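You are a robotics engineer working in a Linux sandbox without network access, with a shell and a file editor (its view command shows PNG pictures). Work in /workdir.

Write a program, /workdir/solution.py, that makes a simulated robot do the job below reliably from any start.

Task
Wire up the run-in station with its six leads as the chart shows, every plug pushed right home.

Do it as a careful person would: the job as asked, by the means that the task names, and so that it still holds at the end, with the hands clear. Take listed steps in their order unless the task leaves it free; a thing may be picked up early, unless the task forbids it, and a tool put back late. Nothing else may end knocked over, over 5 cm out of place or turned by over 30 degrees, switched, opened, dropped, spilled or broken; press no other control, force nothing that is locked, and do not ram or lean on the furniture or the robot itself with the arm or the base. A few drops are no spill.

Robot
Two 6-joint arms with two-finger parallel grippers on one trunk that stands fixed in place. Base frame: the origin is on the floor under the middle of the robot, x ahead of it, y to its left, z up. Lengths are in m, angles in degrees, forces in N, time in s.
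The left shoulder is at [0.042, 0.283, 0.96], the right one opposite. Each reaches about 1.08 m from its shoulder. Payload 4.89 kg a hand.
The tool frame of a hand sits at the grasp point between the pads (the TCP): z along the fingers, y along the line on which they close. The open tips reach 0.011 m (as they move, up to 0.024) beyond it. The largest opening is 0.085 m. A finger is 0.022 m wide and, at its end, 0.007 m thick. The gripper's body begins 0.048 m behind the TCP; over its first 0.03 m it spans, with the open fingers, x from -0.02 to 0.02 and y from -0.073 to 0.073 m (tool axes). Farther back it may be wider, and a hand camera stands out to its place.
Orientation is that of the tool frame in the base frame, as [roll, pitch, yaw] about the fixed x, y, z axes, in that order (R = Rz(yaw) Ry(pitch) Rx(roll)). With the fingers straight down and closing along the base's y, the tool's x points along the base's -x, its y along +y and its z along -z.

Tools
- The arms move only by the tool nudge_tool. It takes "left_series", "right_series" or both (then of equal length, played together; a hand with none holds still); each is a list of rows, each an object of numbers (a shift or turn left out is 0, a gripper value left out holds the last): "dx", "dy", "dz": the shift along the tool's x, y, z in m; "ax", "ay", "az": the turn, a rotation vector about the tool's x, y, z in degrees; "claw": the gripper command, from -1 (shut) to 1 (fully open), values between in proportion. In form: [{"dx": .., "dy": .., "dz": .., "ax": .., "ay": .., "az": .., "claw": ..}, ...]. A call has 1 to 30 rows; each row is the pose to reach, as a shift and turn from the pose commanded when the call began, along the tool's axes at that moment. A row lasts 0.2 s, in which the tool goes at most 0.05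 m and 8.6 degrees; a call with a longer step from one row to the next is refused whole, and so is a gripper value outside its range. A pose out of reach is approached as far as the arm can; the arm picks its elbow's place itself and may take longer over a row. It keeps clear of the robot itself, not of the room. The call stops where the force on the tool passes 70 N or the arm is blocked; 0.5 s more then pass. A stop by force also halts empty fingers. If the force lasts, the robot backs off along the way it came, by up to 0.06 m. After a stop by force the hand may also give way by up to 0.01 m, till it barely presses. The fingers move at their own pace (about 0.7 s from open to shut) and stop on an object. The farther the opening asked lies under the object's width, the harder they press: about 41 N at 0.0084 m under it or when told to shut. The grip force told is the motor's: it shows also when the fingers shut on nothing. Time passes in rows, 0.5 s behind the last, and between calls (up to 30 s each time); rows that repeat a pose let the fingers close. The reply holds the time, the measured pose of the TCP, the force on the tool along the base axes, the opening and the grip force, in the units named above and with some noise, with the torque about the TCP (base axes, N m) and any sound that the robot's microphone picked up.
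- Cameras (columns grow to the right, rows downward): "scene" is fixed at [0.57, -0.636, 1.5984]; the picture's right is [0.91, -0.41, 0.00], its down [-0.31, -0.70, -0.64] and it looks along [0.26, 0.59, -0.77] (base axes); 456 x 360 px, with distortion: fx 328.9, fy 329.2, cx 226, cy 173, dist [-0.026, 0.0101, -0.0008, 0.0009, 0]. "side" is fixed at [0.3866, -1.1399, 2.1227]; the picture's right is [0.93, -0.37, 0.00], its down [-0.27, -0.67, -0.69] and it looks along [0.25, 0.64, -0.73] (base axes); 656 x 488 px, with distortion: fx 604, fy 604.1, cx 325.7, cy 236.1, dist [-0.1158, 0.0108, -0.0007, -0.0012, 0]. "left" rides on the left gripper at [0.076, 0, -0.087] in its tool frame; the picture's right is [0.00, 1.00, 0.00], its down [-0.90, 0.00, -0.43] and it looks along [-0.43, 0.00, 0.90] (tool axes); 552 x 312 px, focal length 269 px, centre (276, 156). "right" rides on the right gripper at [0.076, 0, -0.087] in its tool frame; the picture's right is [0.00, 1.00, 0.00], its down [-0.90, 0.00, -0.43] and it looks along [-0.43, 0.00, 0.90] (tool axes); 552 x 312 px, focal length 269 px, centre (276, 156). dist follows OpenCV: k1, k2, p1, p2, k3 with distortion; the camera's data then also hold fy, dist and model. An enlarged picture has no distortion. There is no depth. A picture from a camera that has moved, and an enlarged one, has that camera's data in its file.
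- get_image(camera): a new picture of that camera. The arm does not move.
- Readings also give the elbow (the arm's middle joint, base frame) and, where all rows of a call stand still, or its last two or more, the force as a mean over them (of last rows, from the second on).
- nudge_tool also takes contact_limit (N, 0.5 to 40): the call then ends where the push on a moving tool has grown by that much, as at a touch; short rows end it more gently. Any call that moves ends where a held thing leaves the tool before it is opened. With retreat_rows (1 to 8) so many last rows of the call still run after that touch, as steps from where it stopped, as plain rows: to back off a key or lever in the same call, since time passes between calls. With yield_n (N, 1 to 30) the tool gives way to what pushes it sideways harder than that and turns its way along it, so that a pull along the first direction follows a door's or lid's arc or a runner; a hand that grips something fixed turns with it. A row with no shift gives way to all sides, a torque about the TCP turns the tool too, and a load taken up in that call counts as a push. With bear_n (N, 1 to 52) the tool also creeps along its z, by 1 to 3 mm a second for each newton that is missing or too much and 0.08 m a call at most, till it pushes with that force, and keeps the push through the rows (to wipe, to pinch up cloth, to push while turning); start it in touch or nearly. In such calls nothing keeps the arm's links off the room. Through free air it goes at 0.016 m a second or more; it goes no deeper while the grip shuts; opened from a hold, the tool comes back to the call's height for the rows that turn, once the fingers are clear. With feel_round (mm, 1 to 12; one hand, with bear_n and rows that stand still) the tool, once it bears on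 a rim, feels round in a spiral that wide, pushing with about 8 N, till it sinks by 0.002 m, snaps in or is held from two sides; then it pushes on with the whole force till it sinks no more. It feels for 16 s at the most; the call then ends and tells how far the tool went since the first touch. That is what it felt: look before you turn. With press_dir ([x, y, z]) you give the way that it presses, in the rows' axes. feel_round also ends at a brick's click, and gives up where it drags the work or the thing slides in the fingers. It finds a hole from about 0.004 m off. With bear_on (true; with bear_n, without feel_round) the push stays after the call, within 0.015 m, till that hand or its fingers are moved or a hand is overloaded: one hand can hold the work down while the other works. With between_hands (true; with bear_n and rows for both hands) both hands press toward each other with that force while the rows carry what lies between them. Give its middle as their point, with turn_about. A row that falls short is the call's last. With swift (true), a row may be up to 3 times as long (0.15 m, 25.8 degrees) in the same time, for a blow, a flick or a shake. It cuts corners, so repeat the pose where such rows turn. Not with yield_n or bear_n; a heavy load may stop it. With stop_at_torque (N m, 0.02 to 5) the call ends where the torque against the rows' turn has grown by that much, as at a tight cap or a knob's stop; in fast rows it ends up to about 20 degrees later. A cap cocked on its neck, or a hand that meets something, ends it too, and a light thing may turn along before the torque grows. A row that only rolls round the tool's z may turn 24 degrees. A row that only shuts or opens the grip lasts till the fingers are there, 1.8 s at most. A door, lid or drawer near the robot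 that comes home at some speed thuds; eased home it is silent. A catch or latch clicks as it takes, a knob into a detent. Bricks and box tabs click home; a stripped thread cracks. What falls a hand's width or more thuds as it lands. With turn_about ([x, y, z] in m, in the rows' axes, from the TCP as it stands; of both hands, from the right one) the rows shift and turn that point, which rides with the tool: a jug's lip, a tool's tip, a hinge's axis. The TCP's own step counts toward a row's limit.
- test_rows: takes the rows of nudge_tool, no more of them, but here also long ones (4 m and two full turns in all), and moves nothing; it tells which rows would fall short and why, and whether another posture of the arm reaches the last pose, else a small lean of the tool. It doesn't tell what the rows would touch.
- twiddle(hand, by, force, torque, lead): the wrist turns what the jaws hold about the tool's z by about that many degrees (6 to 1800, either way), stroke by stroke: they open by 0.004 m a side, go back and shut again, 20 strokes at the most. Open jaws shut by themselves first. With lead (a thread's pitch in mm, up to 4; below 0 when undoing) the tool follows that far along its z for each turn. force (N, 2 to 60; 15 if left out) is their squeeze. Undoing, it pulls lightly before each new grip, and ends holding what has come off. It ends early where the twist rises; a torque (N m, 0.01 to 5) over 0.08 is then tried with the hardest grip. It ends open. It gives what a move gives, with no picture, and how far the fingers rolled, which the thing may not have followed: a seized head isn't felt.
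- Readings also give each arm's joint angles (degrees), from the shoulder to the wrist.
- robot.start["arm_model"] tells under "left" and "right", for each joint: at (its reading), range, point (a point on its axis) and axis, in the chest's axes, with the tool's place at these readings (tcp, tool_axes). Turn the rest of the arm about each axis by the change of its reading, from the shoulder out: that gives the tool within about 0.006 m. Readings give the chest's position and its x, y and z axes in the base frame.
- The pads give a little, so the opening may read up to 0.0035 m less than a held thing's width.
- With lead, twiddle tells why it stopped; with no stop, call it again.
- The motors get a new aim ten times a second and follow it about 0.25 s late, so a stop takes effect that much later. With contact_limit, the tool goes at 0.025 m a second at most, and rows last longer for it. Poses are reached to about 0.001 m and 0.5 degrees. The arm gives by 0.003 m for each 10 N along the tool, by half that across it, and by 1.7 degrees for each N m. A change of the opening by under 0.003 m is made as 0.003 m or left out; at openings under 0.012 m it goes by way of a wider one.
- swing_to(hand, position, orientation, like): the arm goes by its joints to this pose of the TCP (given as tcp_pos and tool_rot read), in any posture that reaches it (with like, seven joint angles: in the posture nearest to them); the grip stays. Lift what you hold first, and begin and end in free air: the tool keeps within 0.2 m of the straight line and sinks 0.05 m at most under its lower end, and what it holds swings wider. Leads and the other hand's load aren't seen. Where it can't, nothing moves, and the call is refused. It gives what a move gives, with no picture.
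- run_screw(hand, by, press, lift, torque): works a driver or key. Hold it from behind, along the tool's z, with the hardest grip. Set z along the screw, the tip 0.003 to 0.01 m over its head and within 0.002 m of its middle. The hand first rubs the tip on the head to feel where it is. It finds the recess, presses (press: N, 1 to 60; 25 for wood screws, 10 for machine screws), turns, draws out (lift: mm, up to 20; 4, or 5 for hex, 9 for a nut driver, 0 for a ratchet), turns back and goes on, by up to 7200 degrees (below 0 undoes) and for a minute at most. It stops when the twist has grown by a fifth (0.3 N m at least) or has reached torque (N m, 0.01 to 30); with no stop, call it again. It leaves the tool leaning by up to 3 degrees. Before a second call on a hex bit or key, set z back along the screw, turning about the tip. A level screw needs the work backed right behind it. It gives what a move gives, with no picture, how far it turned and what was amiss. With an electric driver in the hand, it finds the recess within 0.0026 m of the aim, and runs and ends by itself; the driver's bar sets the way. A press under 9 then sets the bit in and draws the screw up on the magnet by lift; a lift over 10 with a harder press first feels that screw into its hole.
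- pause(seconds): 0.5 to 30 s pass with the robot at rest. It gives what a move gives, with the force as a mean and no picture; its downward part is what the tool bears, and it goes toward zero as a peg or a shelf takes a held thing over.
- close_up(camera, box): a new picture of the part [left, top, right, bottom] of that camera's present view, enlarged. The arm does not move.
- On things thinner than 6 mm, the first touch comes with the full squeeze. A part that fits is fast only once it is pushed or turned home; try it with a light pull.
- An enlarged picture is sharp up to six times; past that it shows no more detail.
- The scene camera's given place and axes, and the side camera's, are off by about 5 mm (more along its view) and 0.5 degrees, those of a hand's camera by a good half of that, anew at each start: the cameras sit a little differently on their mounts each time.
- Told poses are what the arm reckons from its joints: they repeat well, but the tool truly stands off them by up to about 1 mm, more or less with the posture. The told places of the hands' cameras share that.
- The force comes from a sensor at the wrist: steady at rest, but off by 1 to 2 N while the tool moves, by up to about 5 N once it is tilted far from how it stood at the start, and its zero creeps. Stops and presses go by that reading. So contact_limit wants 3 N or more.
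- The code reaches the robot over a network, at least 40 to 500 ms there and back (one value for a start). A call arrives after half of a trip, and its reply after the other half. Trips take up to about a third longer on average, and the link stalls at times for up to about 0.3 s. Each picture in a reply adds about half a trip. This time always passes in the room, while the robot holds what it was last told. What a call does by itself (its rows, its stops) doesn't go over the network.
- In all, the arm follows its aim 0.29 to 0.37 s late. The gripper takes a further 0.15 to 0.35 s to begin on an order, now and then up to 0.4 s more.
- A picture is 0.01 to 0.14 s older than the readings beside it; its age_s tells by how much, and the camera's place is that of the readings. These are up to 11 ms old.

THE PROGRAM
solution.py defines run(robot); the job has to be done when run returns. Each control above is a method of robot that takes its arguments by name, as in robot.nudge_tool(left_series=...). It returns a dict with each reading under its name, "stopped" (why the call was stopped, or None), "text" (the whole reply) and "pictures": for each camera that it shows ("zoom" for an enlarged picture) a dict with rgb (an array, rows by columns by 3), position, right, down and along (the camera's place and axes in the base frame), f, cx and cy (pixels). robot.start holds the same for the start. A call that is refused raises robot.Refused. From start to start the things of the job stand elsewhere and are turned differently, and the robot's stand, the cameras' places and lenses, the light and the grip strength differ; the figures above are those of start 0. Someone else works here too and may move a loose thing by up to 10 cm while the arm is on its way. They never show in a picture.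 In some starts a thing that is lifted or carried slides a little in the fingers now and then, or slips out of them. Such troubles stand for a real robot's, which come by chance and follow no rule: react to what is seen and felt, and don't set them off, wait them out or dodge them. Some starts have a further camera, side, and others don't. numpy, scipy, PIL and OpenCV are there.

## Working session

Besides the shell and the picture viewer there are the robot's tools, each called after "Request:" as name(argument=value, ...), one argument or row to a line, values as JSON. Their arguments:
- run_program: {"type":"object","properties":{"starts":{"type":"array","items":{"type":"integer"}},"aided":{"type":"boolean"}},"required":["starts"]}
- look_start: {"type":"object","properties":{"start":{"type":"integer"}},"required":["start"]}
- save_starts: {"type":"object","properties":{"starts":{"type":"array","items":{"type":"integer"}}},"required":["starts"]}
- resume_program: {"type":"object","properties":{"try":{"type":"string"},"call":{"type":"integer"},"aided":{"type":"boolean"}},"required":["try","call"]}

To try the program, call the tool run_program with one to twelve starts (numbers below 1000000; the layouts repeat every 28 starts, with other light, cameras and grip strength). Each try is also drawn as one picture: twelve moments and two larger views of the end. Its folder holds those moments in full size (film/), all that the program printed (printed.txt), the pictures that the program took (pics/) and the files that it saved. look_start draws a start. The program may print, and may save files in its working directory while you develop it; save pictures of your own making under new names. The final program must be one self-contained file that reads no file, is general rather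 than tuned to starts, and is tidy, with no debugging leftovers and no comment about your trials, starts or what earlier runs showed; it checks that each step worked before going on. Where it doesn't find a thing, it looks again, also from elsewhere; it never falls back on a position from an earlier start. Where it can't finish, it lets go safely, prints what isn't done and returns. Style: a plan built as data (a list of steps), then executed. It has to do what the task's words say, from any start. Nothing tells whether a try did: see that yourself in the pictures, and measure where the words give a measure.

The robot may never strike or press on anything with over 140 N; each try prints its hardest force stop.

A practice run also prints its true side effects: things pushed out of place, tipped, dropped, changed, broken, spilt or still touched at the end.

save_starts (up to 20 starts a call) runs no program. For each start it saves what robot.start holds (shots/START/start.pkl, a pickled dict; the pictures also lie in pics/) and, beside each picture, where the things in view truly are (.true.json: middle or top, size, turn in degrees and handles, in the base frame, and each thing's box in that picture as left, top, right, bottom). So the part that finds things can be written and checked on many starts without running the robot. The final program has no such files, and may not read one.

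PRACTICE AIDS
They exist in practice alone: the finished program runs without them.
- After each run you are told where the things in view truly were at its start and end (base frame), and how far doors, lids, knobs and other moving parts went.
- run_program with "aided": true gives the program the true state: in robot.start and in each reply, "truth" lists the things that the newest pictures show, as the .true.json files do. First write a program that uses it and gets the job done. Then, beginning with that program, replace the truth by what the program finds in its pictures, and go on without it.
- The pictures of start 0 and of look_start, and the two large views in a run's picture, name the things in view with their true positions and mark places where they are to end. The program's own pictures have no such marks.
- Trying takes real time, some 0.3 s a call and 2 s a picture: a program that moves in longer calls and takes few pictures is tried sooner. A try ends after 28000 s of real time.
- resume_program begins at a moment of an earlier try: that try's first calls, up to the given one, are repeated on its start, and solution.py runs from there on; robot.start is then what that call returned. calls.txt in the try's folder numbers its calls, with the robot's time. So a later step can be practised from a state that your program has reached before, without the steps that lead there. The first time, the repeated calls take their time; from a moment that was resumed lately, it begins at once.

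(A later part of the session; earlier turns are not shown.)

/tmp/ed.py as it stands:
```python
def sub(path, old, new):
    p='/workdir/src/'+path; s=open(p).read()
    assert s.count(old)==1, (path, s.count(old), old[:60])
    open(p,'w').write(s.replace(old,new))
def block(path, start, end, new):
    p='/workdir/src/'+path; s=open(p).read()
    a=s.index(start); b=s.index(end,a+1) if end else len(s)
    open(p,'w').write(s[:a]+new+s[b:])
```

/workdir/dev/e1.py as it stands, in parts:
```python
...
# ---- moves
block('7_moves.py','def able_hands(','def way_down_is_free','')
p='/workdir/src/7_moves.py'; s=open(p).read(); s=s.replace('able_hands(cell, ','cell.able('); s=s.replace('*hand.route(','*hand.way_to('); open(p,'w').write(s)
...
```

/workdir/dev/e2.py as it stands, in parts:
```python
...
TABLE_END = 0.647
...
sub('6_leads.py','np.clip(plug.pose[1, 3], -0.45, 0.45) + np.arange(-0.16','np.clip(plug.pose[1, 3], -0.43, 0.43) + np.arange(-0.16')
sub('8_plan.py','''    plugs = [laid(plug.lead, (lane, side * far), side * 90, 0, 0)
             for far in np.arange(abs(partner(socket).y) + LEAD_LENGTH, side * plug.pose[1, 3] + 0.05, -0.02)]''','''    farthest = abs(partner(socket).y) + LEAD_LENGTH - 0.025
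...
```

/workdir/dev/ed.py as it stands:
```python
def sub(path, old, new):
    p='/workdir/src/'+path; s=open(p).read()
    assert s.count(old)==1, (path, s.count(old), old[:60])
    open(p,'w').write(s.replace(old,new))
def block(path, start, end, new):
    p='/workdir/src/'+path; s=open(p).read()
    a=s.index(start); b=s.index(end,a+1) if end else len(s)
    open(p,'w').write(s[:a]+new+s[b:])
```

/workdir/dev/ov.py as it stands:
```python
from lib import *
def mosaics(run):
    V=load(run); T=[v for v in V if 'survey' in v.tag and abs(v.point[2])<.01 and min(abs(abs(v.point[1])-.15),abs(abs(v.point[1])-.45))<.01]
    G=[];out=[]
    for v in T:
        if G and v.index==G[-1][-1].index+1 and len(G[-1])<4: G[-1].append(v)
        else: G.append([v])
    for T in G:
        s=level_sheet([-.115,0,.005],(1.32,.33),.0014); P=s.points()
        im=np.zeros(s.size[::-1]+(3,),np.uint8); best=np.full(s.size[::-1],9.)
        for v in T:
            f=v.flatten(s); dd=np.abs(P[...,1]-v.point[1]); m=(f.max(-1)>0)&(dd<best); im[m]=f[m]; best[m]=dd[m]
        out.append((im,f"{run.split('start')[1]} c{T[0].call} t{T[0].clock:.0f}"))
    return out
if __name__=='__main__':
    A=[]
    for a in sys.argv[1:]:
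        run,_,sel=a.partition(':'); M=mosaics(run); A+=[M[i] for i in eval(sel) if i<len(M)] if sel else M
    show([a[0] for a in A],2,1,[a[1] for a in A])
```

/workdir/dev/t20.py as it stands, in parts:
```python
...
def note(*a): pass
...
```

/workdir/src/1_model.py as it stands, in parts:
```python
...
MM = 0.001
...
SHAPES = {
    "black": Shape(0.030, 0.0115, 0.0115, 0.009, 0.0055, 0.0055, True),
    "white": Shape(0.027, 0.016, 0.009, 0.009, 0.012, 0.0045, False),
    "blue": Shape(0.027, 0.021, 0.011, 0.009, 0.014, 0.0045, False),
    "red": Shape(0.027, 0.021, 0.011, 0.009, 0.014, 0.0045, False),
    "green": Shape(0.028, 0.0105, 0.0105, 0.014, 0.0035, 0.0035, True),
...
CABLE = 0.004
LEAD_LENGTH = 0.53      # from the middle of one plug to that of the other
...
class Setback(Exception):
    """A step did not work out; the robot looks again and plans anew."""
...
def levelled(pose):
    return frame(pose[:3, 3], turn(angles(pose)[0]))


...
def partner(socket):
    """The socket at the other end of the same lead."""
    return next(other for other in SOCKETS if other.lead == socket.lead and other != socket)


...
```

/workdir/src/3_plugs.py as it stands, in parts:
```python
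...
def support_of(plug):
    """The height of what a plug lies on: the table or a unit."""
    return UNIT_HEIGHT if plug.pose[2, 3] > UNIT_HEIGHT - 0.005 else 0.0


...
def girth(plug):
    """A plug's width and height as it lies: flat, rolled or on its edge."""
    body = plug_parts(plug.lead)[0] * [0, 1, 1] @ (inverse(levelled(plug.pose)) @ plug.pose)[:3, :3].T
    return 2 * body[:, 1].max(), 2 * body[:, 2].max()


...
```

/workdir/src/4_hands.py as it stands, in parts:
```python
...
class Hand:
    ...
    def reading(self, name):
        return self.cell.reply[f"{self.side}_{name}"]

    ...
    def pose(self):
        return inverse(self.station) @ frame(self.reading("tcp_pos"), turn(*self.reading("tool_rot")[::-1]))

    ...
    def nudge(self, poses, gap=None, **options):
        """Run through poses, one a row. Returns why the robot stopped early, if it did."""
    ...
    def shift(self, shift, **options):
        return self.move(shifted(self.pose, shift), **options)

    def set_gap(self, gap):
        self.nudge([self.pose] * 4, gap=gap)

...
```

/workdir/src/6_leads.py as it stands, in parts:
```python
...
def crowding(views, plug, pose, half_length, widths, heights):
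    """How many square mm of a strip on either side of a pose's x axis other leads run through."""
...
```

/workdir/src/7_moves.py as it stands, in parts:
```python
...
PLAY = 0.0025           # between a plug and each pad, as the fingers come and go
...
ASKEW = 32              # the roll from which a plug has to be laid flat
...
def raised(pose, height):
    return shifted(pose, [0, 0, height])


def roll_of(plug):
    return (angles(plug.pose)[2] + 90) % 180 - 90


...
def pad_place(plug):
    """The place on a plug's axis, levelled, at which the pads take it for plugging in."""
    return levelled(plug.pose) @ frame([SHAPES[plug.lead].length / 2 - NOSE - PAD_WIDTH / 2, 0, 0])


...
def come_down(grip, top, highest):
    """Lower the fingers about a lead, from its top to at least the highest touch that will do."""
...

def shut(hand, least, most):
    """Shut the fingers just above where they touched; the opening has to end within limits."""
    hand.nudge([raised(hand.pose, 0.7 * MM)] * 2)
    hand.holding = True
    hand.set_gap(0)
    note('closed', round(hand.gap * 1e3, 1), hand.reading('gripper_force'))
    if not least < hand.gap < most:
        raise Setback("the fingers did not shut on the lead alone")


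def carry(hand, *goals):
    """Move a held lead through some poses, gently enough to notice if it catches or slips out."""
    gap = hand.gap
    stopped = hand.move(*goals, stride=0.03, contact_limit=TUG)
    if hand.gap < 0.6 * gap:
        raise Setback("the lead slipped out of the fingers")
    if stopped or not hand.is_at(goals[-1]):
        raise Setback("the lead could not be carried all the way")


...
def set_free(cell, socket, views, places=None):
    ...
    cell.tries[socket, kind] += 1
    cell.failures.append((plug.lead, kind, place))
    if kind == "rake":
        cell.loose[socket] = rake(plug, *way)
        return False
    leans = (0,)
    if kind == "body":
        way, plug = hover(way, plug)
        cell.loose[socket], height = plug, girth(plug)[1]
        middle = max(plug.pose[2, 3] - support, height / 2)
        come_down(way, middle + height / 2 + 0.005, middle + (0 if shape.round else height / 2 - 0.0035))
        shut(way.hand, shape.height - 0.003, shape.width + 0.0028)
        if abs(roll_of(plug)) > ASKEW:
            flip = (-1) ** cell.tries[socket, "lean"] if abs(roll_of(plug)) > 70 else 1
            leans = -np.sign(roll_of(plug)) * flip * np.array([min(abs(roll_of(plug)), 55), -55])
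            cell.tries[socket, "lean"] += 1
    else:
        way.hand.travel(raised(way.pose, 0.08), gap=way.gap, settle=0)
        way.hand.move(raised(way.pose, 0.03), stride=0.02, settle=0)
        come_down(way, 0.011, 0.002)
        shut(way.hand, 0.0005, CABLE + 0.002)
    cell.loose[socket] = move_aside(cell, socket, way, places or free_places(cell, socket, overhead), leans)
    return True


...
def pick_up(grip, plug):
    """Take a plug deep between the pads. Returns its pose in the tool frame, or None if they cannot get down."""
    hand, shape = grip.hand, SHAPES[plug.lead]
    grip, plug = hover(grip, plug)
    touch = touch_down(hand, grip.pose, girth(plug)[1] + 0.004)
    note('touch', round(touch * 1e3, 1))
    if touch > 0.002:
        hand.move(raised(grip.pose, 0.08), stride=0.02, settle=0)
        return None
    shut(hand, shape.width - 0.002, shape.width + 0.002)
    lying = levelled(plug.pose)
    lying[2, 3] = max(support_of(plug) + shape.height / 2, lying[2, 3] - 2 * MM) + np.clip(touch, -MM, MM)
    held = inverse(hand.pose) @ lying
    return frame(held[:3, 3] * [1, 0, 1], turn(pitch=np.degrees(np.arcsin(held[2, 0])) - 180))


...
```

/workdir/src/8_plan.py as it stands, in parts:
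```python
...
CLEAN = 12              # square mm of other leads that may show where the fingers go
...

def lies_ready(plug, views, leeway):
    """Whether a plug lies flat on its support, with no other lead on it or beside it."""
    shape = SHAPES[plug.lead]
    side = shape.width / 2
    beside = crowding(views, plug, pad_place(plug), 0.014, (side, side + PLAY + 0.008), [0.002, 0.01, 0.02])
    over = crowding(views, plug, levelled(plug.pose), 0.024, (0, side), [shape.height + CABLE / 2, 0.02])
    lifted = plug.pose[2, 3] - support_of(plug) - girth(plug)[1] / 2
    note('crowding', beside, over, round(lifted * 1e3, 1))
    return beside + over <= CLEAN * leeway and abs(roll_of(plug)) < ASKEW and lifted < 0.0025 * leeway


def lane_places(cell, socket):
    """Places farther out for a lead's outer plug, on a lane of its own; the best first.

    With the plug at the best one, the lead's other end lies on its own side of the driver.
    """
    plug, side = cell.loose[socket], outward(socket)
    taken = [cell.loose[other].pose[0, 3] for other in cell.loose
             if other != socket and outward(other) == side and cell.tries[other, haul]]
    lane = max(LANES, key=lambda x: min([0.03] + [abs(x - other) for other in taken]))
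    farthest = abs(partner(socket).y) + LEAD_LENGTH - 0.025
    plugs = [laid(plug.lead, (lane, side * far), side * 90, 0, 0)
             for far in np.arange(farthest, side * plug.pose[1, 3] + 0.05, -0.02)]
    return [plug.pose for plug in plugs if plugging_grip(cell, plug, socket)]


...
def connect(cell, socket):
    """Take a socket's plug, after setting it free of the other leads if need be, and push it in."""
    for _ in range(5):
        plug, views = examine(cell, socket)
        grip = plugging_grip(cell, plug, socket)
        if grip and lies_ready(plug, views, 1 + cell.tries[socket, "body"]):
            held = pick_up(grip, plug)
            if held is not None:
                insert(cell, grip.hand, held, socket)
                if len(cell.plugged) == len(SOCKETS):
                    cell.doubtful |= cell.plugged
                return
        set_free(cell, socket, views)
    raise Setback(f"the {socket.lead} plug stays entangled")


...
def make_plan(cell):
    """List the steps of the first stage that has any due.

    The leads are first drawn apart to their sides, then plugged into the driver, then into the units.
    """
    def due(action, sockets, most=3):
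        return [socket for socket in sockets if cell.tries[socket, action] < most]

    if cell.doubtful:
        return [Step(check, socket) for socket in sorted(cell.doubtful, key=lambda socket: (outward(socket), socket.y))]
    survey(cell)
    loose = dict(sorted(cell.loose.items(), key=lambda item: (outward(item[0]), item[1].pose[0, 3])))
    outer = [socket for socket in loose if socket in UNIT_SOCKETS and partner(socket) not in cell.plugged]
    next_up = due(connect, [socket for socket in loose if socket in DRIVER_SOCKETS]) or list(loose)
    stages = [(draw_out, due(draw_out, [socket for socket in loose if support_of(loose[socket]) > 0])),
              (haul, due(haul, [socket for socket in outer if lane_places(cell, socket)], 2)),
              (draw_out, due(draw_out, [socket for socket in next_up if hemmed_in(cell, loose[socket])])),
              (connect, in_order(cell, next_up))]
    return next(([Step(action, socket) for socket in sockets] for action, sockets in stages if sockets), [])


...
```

View /workdir/view/m.png

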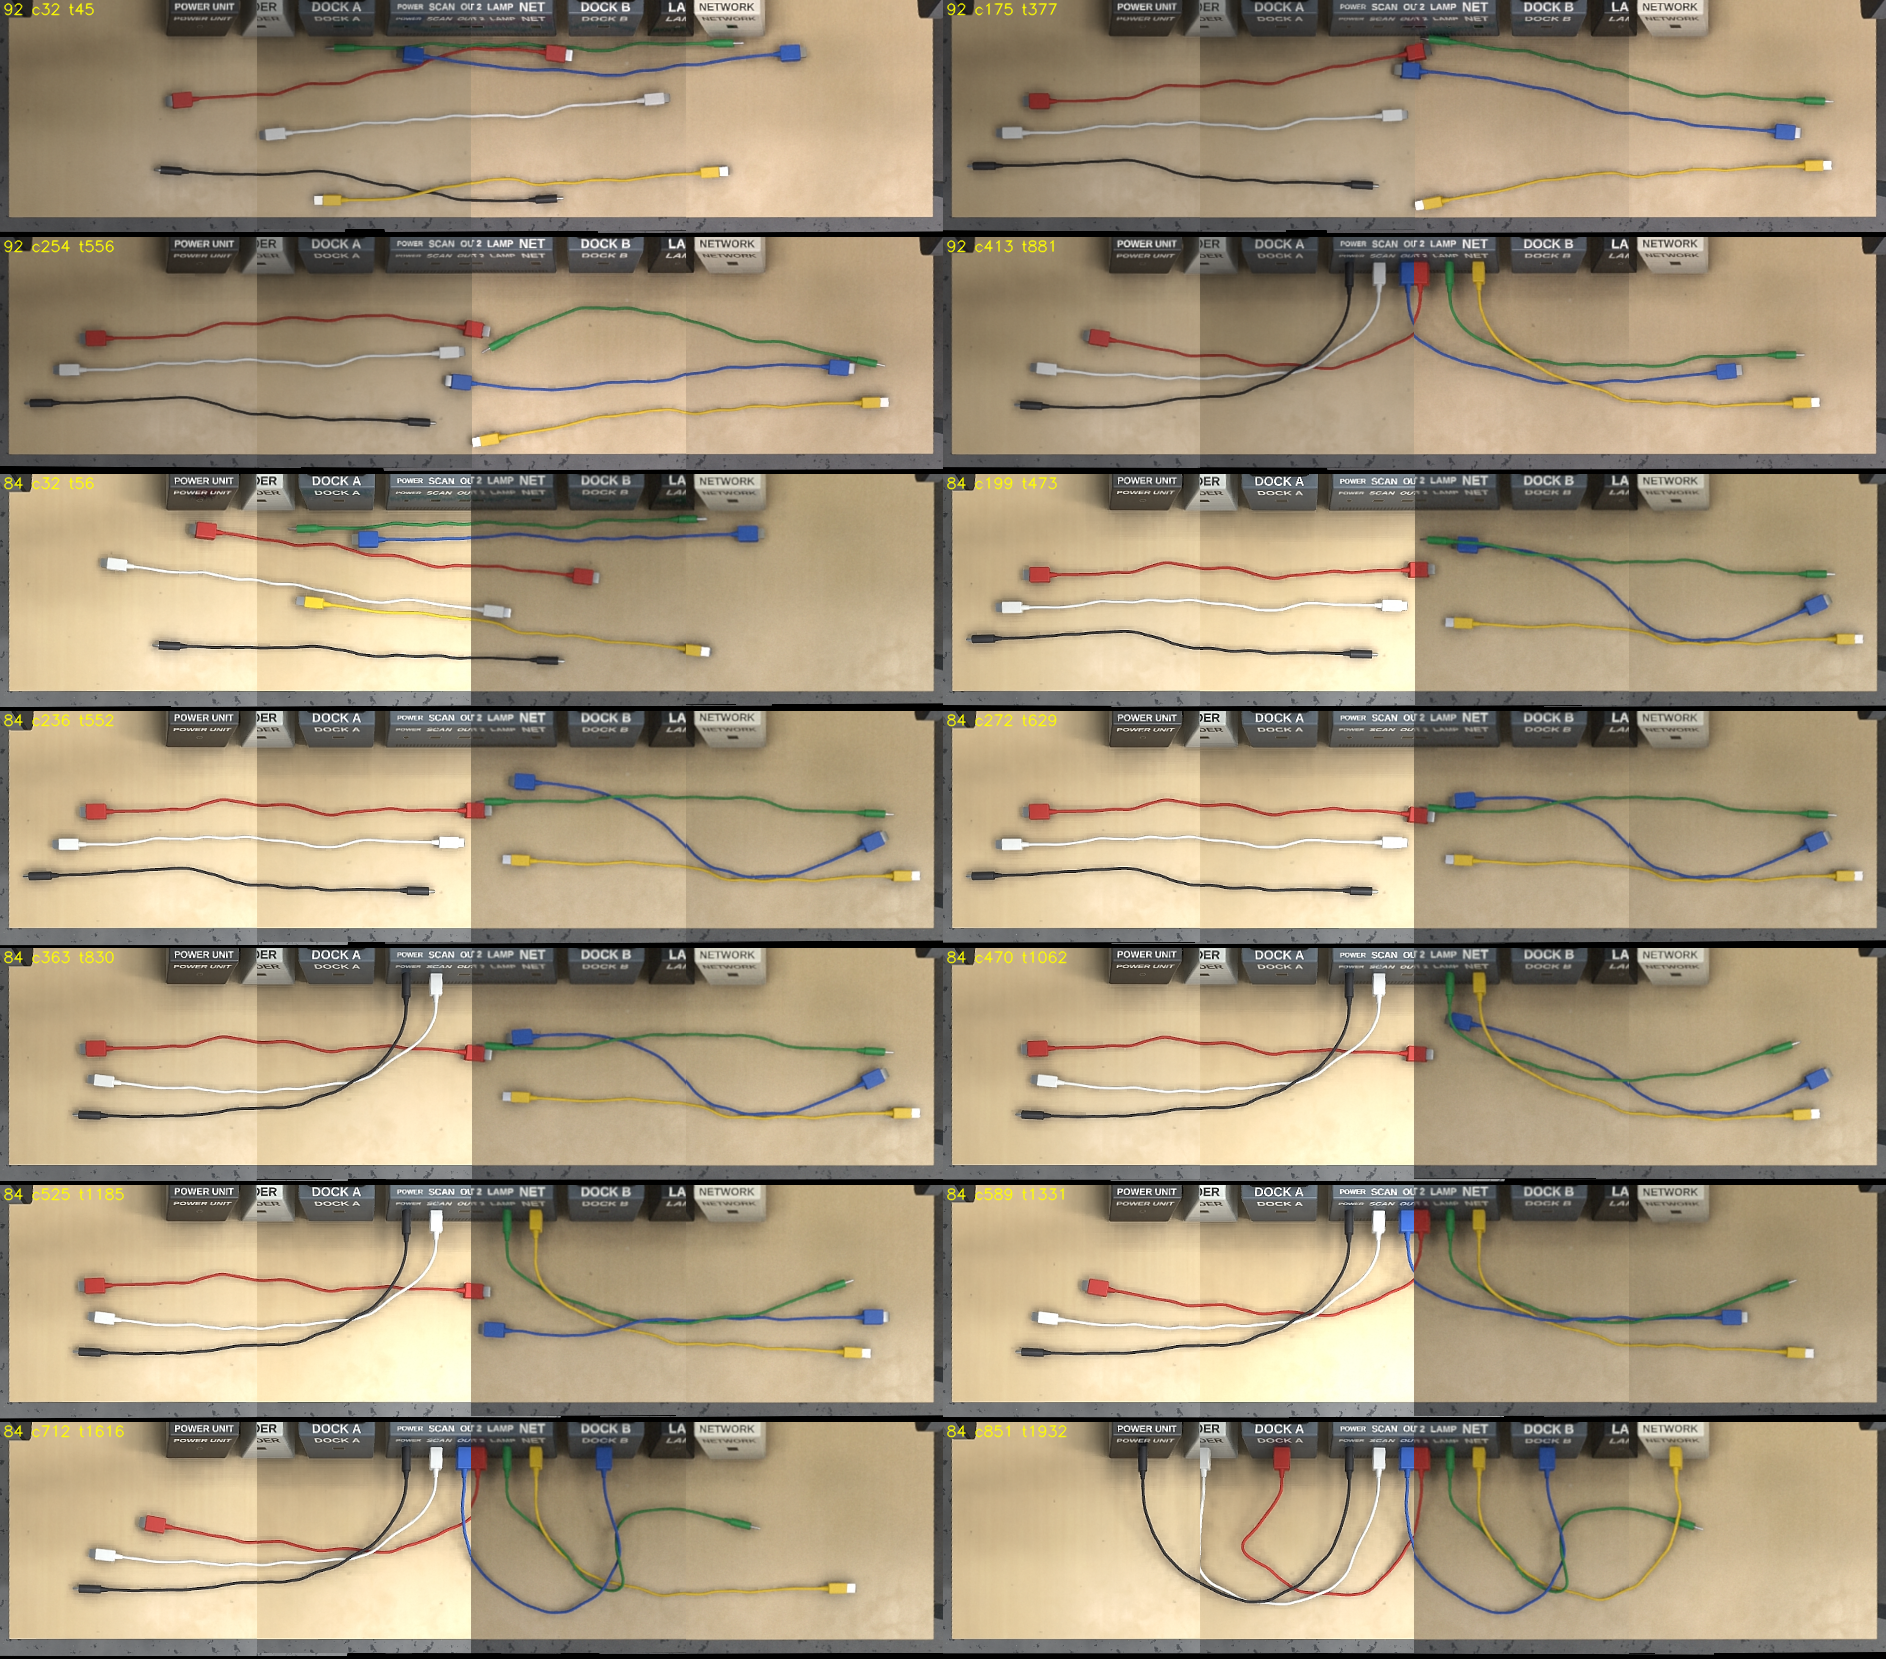

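```bash
cd /workdir/runs && for r in 020_start*; do grep -B7 SETBACK $r/notes.txt | grep -vE "survey|STEP" | cut -c1-125 | sed "s/^/${r:9} /"; done | grep -vE "hover|^.* --"
```

```text
109 400 v96 seated [-4.3 -0.2 21.6] [-0.3  0.2  0. ]
109 407 v98 examined blue [-64.1  -4.8   7. ] [84.1 -0.5 -7.9] True 0.17
109 409 v99 ways [(9, 'body'), (13, 'body'), (45, 'rake'), (49, 'cable'), (50, 'rake')]
109 417 v100 brushed 11.0
109 419 v100 touch 10.9 10.4
109 419 v100 SETBACK something lies under the fingers
84 348 v101 examined red [-96.1  -5.    7.3] [-96.    0.1   4. ] True 0.17
84 348 v101 crowding 0.0 24.75 1.1
84 351 v102 ways [(2, 'body'), (4, 'body'), (7, 'body'), (12, 'body'), (15, 'body')]
84 357 v103 touch -0.1 10.1
84 359 v103 closed 24.4 38.7
84 359 v103 SETBACK the fingers did not shut on the lead alone
84 451 v126 seated [-4.2  0.3 21.8] [-0.3 -0.1 -0.7]
84 457 v128 examined blue [-71.1 -67.9   6.9] [ 91.2  -0.3 -10.6] True 0.21
84 459 v129 ways [(7, 'body'), (37, 'cable'), (51, 'rake'), (56, 'rake'), (57, 'cable')]
84 464 v130 touch 8.9 11.2
84 466 v130 closed 2.2 39.0
84 466 v130 SETBACK the fingers did not shut on the lead alone
84 696 v186 entered 0.4 [-8.6 -0.4 -0.1] 6
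84 699 v186 captive True
84 700 v186 pressed 26 5.0 [-3.9 -2.9  2.8] 1
84 701 v186 pressed 18 5.2 [-1.5 -0.8  2.5] 1
84 704 v186 seated [-6.1  0.1 20.5] [-2.2 -0.3 -0.1]
84 710 v188 examined green [ -89.6 -510.1    0.9] [-74.7   0.4   0. ] False 1.0
84 710 v188 SETBACK the green plug is no longer where it was
84 830 v214 crowding 15.75 6.75 1.5
84 835 v215 touch 13.6
84 838 v216 ways [(10, 'body'), (10, 'body'), (13, 'body'), (14, 'body'), (18, 'body')]
84 846 v217 brushed 13.5
84 848 v217 touch 13.6 6.7
84 848 v217 SETBACK something lies under the fingers
88 84 v29 examined green [ -26.6 -405.9    7.2] [-90.9   0.4  -0. ] True 0.14
88 86 v30 ways [(12, 'body'), (50, 'rake'), (100, 'rake')]
88 91 v31 touch 0.7 7.1
88 93 v31 closed 9.1 29.2
88 93 v31 move aside green [ -26.2 -407.8    7.1] [ -90.  -562.     5.2] -90.0 (0,)
88 95 v31 SETBACK the lead slipped out of the fingers
88 267 v76 examined green [-97.4  36.7   9.3] [95.   3.5 -0.1] True 0.09
88 267 v76 crowding 243.0 92.25 4.1
88 269 v77 ways [(26, 'body'), (29, 'body'), (31, 'body'), (33, 'body'), (60, 'body')]
88 277 v78 brushed 11.5
88 279 v78 touch 11.6 9.3
88 279 v78 SETBACK something lies under the fingers
88 362 v98 examined white [-55.4  37.5   6. ] [-80.8   1.9   5.7] True 0.15
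88 362 v98 crowding 175.5 0.0 0.7
88 365 v99 ways [(14, 'body'), (16, 'body'), (18, 'body'), (24, 'body'), (29, 'body')]
88 371 v100 touch 7.5 7.7
88 373 v100 closed 0.0 18.7
88 373 v100 SETBACK the fingers did not shut on the lead alone
88 388 v106 examined blue [-74.6  26.4   7.6] [88.7  0.2 -8.4] True 0.14
88 388 v106 crowding 411.75 74.25 0.6
88 390 v107 ways [(42, 'body'), (45, 'rake'), (46, 'body'), (50, 'rake'), (60, 'body')]
88 395 v108 touch 9.4 11.1
88 397 v108 closed 0.0 18.7
88 397 v108 SETBACK the fingers did not shut on the lead alone
88 461 v123 examined white [-54.8  37.5   6.7] [-80.3   1.7   4.5] True 0.14
88 461 v123 crowding 164.25 0.0 1.6
88 464 v124 ways [(26, 'body'), (30, 'cable'), (32, 'body'), (35, 'body'), (38, 'body')]
88 473 v125 brushed 10.3
88 475 v125 touch 10.3 8.3
88 475 v125 SETBACK something lies under the fingers
93 338 v88 examined yellow [-192.6  -54.8    7.6] [93.3 -0.3 -3.6] True 0.13
93 338 v88 crowding 54.0 0.0 1.1
93 340 v89 ways [(2, 'body'), (4, 'body'), (7, 'body'), (12, 'body'), (14, 'body')]
93 345 v90 touch 0.3 10.5
93 347 v90 closed 14.8 33.3
93 347 v90 move aside yellow [-192.7  -54.2    7.5] [-155.   -44.2    6. ] 94.0 (0,)
93 348 v90 SETBACK the lead slipped out of the fingers
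```

```bash
cd /workdir/dev && python ov.py 020_start88 020_start109:"[1,2,3,4]" && awk '$1>=93 && $1<=97' ../runs/020_start88/moves.txt | cut -c1-250;  awk '$1>=347 && $1<=350' ../runs/020_start93/moves.txt | cut -c1-250; awk '$1>=589 && $1<=700' ../runs/020_start84/notes.txt | grep -E "examined|crowding|closed|move aside" | cut -c1-120
```

```text
93 188.6 r set_gap<shut [ -26.4 -432.1   28.5] [ 89.8 -20.4  -0.2] F [1.8 0.2 1.3] g 9.1 29.2
94 192.6 r carry<carry_to [ -26.5 -431.8  100.3] [ 89.8 -20.3  -0.2] F [ 1.4 -0.4 -1.9] g 9.1 28.8
95 194.7 r carry<carry_to [ -39.2 -461.3  100.6] [ 89.8 -20.4  -0.2] F [ 1.3  0.3 -1.5] g 0.0 23.0 stopped in row 2 (right hand): the held thing left the tool; the commanded pose is now the
96 196.7 r set_gap<let_go [ -39.4 -461.6  100.6] [ 89.8 -20.4  -0.2] F [ 1.4  0.7 -1.1] g 12.7 0.1
97 198.8 r let_go<recover [ -39.8 -472.   178.6] [ 89.8 -20.3  -0.2] F [ 1.2 -0.  -1.7] g 12.7 0.2
347 788.3 r set_gap<shut [-192.9  -51.7   24.9] [-86.1   0.1  -0.2] F [-0.6 -0.4  3.1] g 14.8 33.3
348 790.7 r carry<carry_to [-192.9  -51.6   61. ] [-86.    0.2  -0.2] F [-0.6  0.1  1.3] g 0.0 26.7 stopped in row 2 (right hand): the held thing left the tool; the commanded pose is now the
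349 792.9 r set_gap<let_go [-192.8  -51.6   61.1] [-86.1   0.1  -0.2] F [-0.5  0.   0.9] g 12.8 0.0
350 795.0 r let_go<recover [-193.2  -51.6  140.5] [-86.1   0.1  -0.2] F [-0.5 -0.2  0. ] g 12.8 0.2
601 v167 examined blue [-135.1 -443.9    7.3] [-89.3  -0.4   8.7] True 0.17
601 v167 crowding 103.5 0.0 0.3
610 v169 closed 20.7 39.0
610 v169 move aside blue [-134.7 -443.9    7.3] [ -80.  -420.     5.5] -89.0 (0,)
621 v171 examined blue [ -80.2 -421.5    7.3] [-80.7  -0.7   5.2] True 0.15
621 v171 crowding 177.75 2.25 0.9
630 v173 closed 20.7 39.4
630 v173 move aside blue [ -80.4 -421.1    7.3] [-130.  -411.1    5.5] -80.0 (0,)
641 v175 examined blue [-128.5 -412.9    6.8] [-81.5  -1.4   8.1] True 0.16
641 v175 crowding 137.25 27.0 -0.1
650 v177 closed 20.7 37.9
650 v177 move aside blue [-129.  -412.6    6.7] [ -80.  -392.6    5.5] -82.0 (0,)
661 v179 examined blue [ -79.7 -394.9    7.2] [-71.1  -0.9   4.1] True 0.15
661 v179 crowding 155.25 0.0 0.9
670 v181 closed 21.1 38.5
670 v181 move aside blue [ -79.8 -394.6    7.2] [-135.  -384.6    5.5] -70.0 (0,)
681 v183 examined blue [-137.7 -386.3    9.3] [-82.6  -0.6  12.3] True 0.14
681 v183 crowding 0.0 45.0 1.7
688 v184 closed 21.8 39.4
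```

View /workdir/view/m.png

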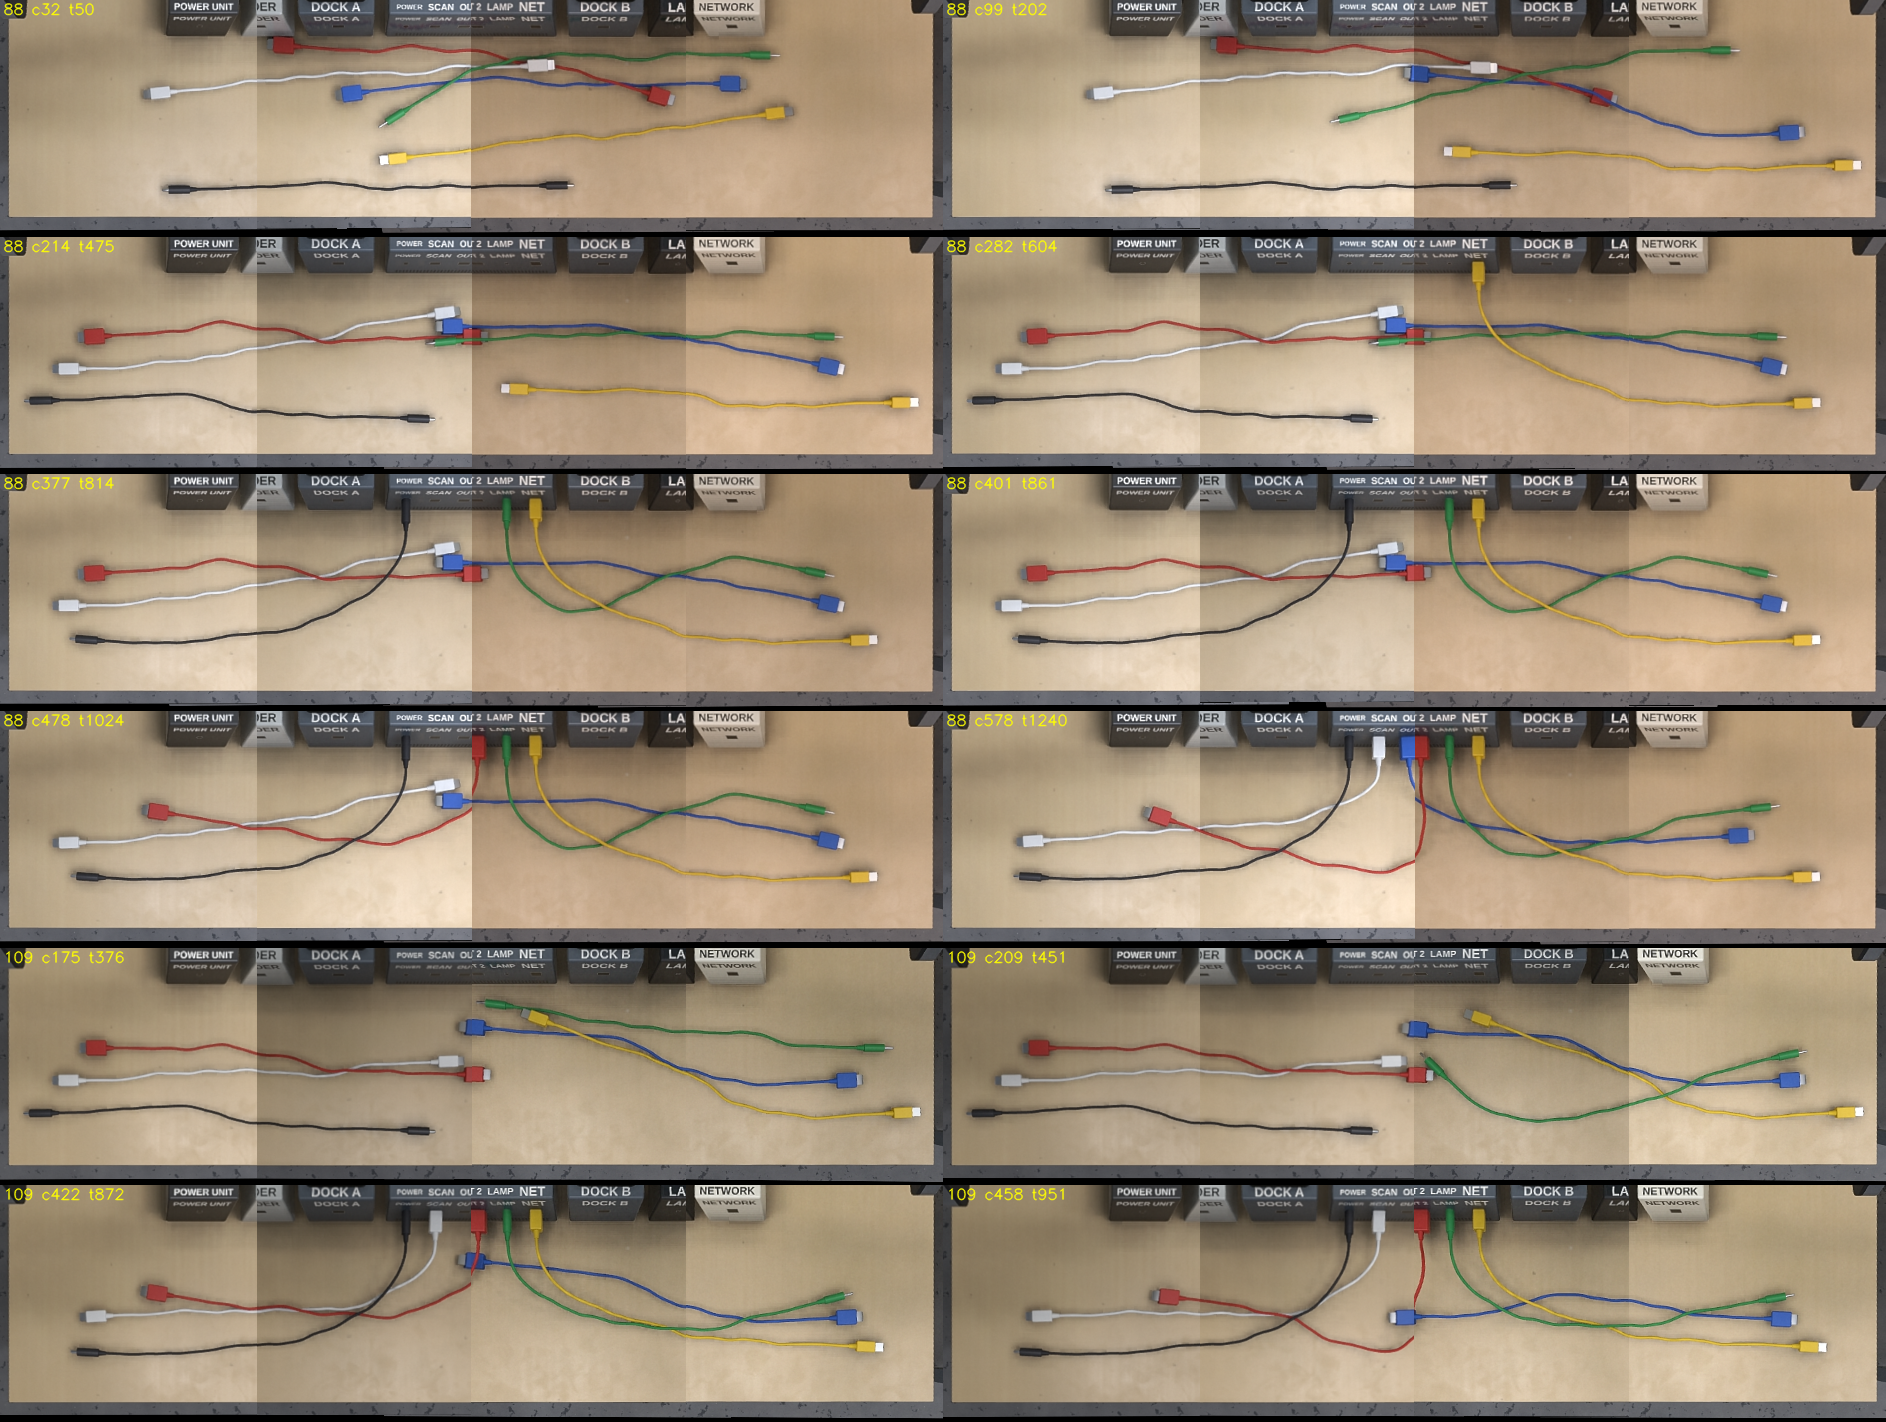

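```bash
cd /workdir/dev && cat > e3.py <<'E'
from ed import *
sub('8_plan.py','farthest = abs(partner(socket).y) + LEAD_LENGTH - 0.025','farthest = min(abs(partner(socket).y) + LEAD_LENGTH - 0.005, TABLE_END - 0.045)')
sub('8_plan.py','side * plug.pose[1, 3] + 0.05, -0.02)','side * plug.pose[1, 3] + 0.04, -0.02)')
sub('8_plan.py','''    def due(action, sockets, most=3):
        return [socket for socket in sockets if cell.tries[socket, action] < most]''','''    def due(action, sockets):
        return [socket for socket in sockets if cell.tries[socket, action] < 3]''')
sub('8_plan.py','if lane_places(cell, socket)], 2)),','if lane_places(cell, socket)])),')
block('8_plan.py','def lies_ready(','def lane_places','''def lies_ready(plug, views, tries):
    """Whether a plug lies flat on its support, with no other lead on it or beside it.

    The more often the robot has tried to set it free, the more it leaves to the fingers' touch.
    """
    shape = SHAPES[plug.lead]
    side = shape.width / 2
    beside = crowding(views, plug, pad_place(plug), 0.014, (side, side + PLAY + 0.008), [0.002, 0.01, 0.02])
    over = crowding(views, plug, levelled(plug.pose), 0.024, (0, side), [shape.height + CABLE / 2, 0.02])
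    lifted = plug.pose[2, 3] - support_of(plug) - girth(plug)[1] / 2
    note('crowding', beside, over, round(lifted * 1e3, 1))
    clean = over <= CLEAN * (1 + tries) and beside <= CLEAN * 4 ** tries
    return clean and abs(roll_of(plug)) < ASKEW and lifted < 0.0025 * (1 + tries)


''')
sub('8_plan.py','lies_ready(plug, views, 1 + cell.tries[socket, "body"])','lies_ready(plug, views, cell.tries[socket, "body"] + cell.tries[socket, "cable"])')
block('7_moves.py','def shut(hand','def carry(','''def shut(hand, least, most):
    """Shut the fingers just above where they touched. Returns whether the opening ends within limits; if not, lets go."""
    gap = hand.gap
    hand.nudge([raised(hand.pose, 0.7 * MM)] * 2)
    hand.set_gap(0)
    note('closed', round(hand.gap * 1e3, 1), hand.reading('gripper_force'))
    hand.holding = least < hand.gap < most
    if not hand.holding:
        hand.set_gap(gap)
        hand.shift([0, 0, 0.08], stride=0.015, settle=0)
    return hand.holding


''')
sub('7_moves.py','''        cell.loose[socket], height = plug, girth(plug)[1]
        middle = max(plug.pose[2, 3] - support, height / 2)
        come_down(way, middle + height / 2 + 0.005, middle + (0 if shape.round else height / 2 - 0.0035))
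        shut(way.hand, shape.height - 0.003, shape.width + 0.0028)
''','''        cell.loose[socket] = plug
        height = girth(plug)[1] if abs(roll_of(plug)) > 20 else shape.height
        middle = max(plug.pose[2, 3] - support - 1.5 * MM, height / 2)
        come_down(way, middle + height / 2 + 0.007, middle + (0 if shape.round else height / 2 - 0.003))
        limits = shape.height - 0.003, shape.width + 0.0028
''')
sub('7_moves.py','''        shut(way.hand, 0.0005, CABLE + 0.002)
''','''        limits = 0.0005, CABLE + 0.002
    if not shut(way.hand, *limits):
        raise Setback("the fingers did not shut on the lead alone")
''')
sub('7_moves.py','''    shut(hand, shape.width - 0.002, shape.width + 0.002)
''','''    if not shut(hand, shape.width - 0.002, shape.width + 0.002):
        return None
''')
sub('7_moves.py','''or None if they cannot get down."""''','''or None if something is in their way."""''')
E
python e3.py && cd .. && ./build.sh
```

```text
(no output)
```

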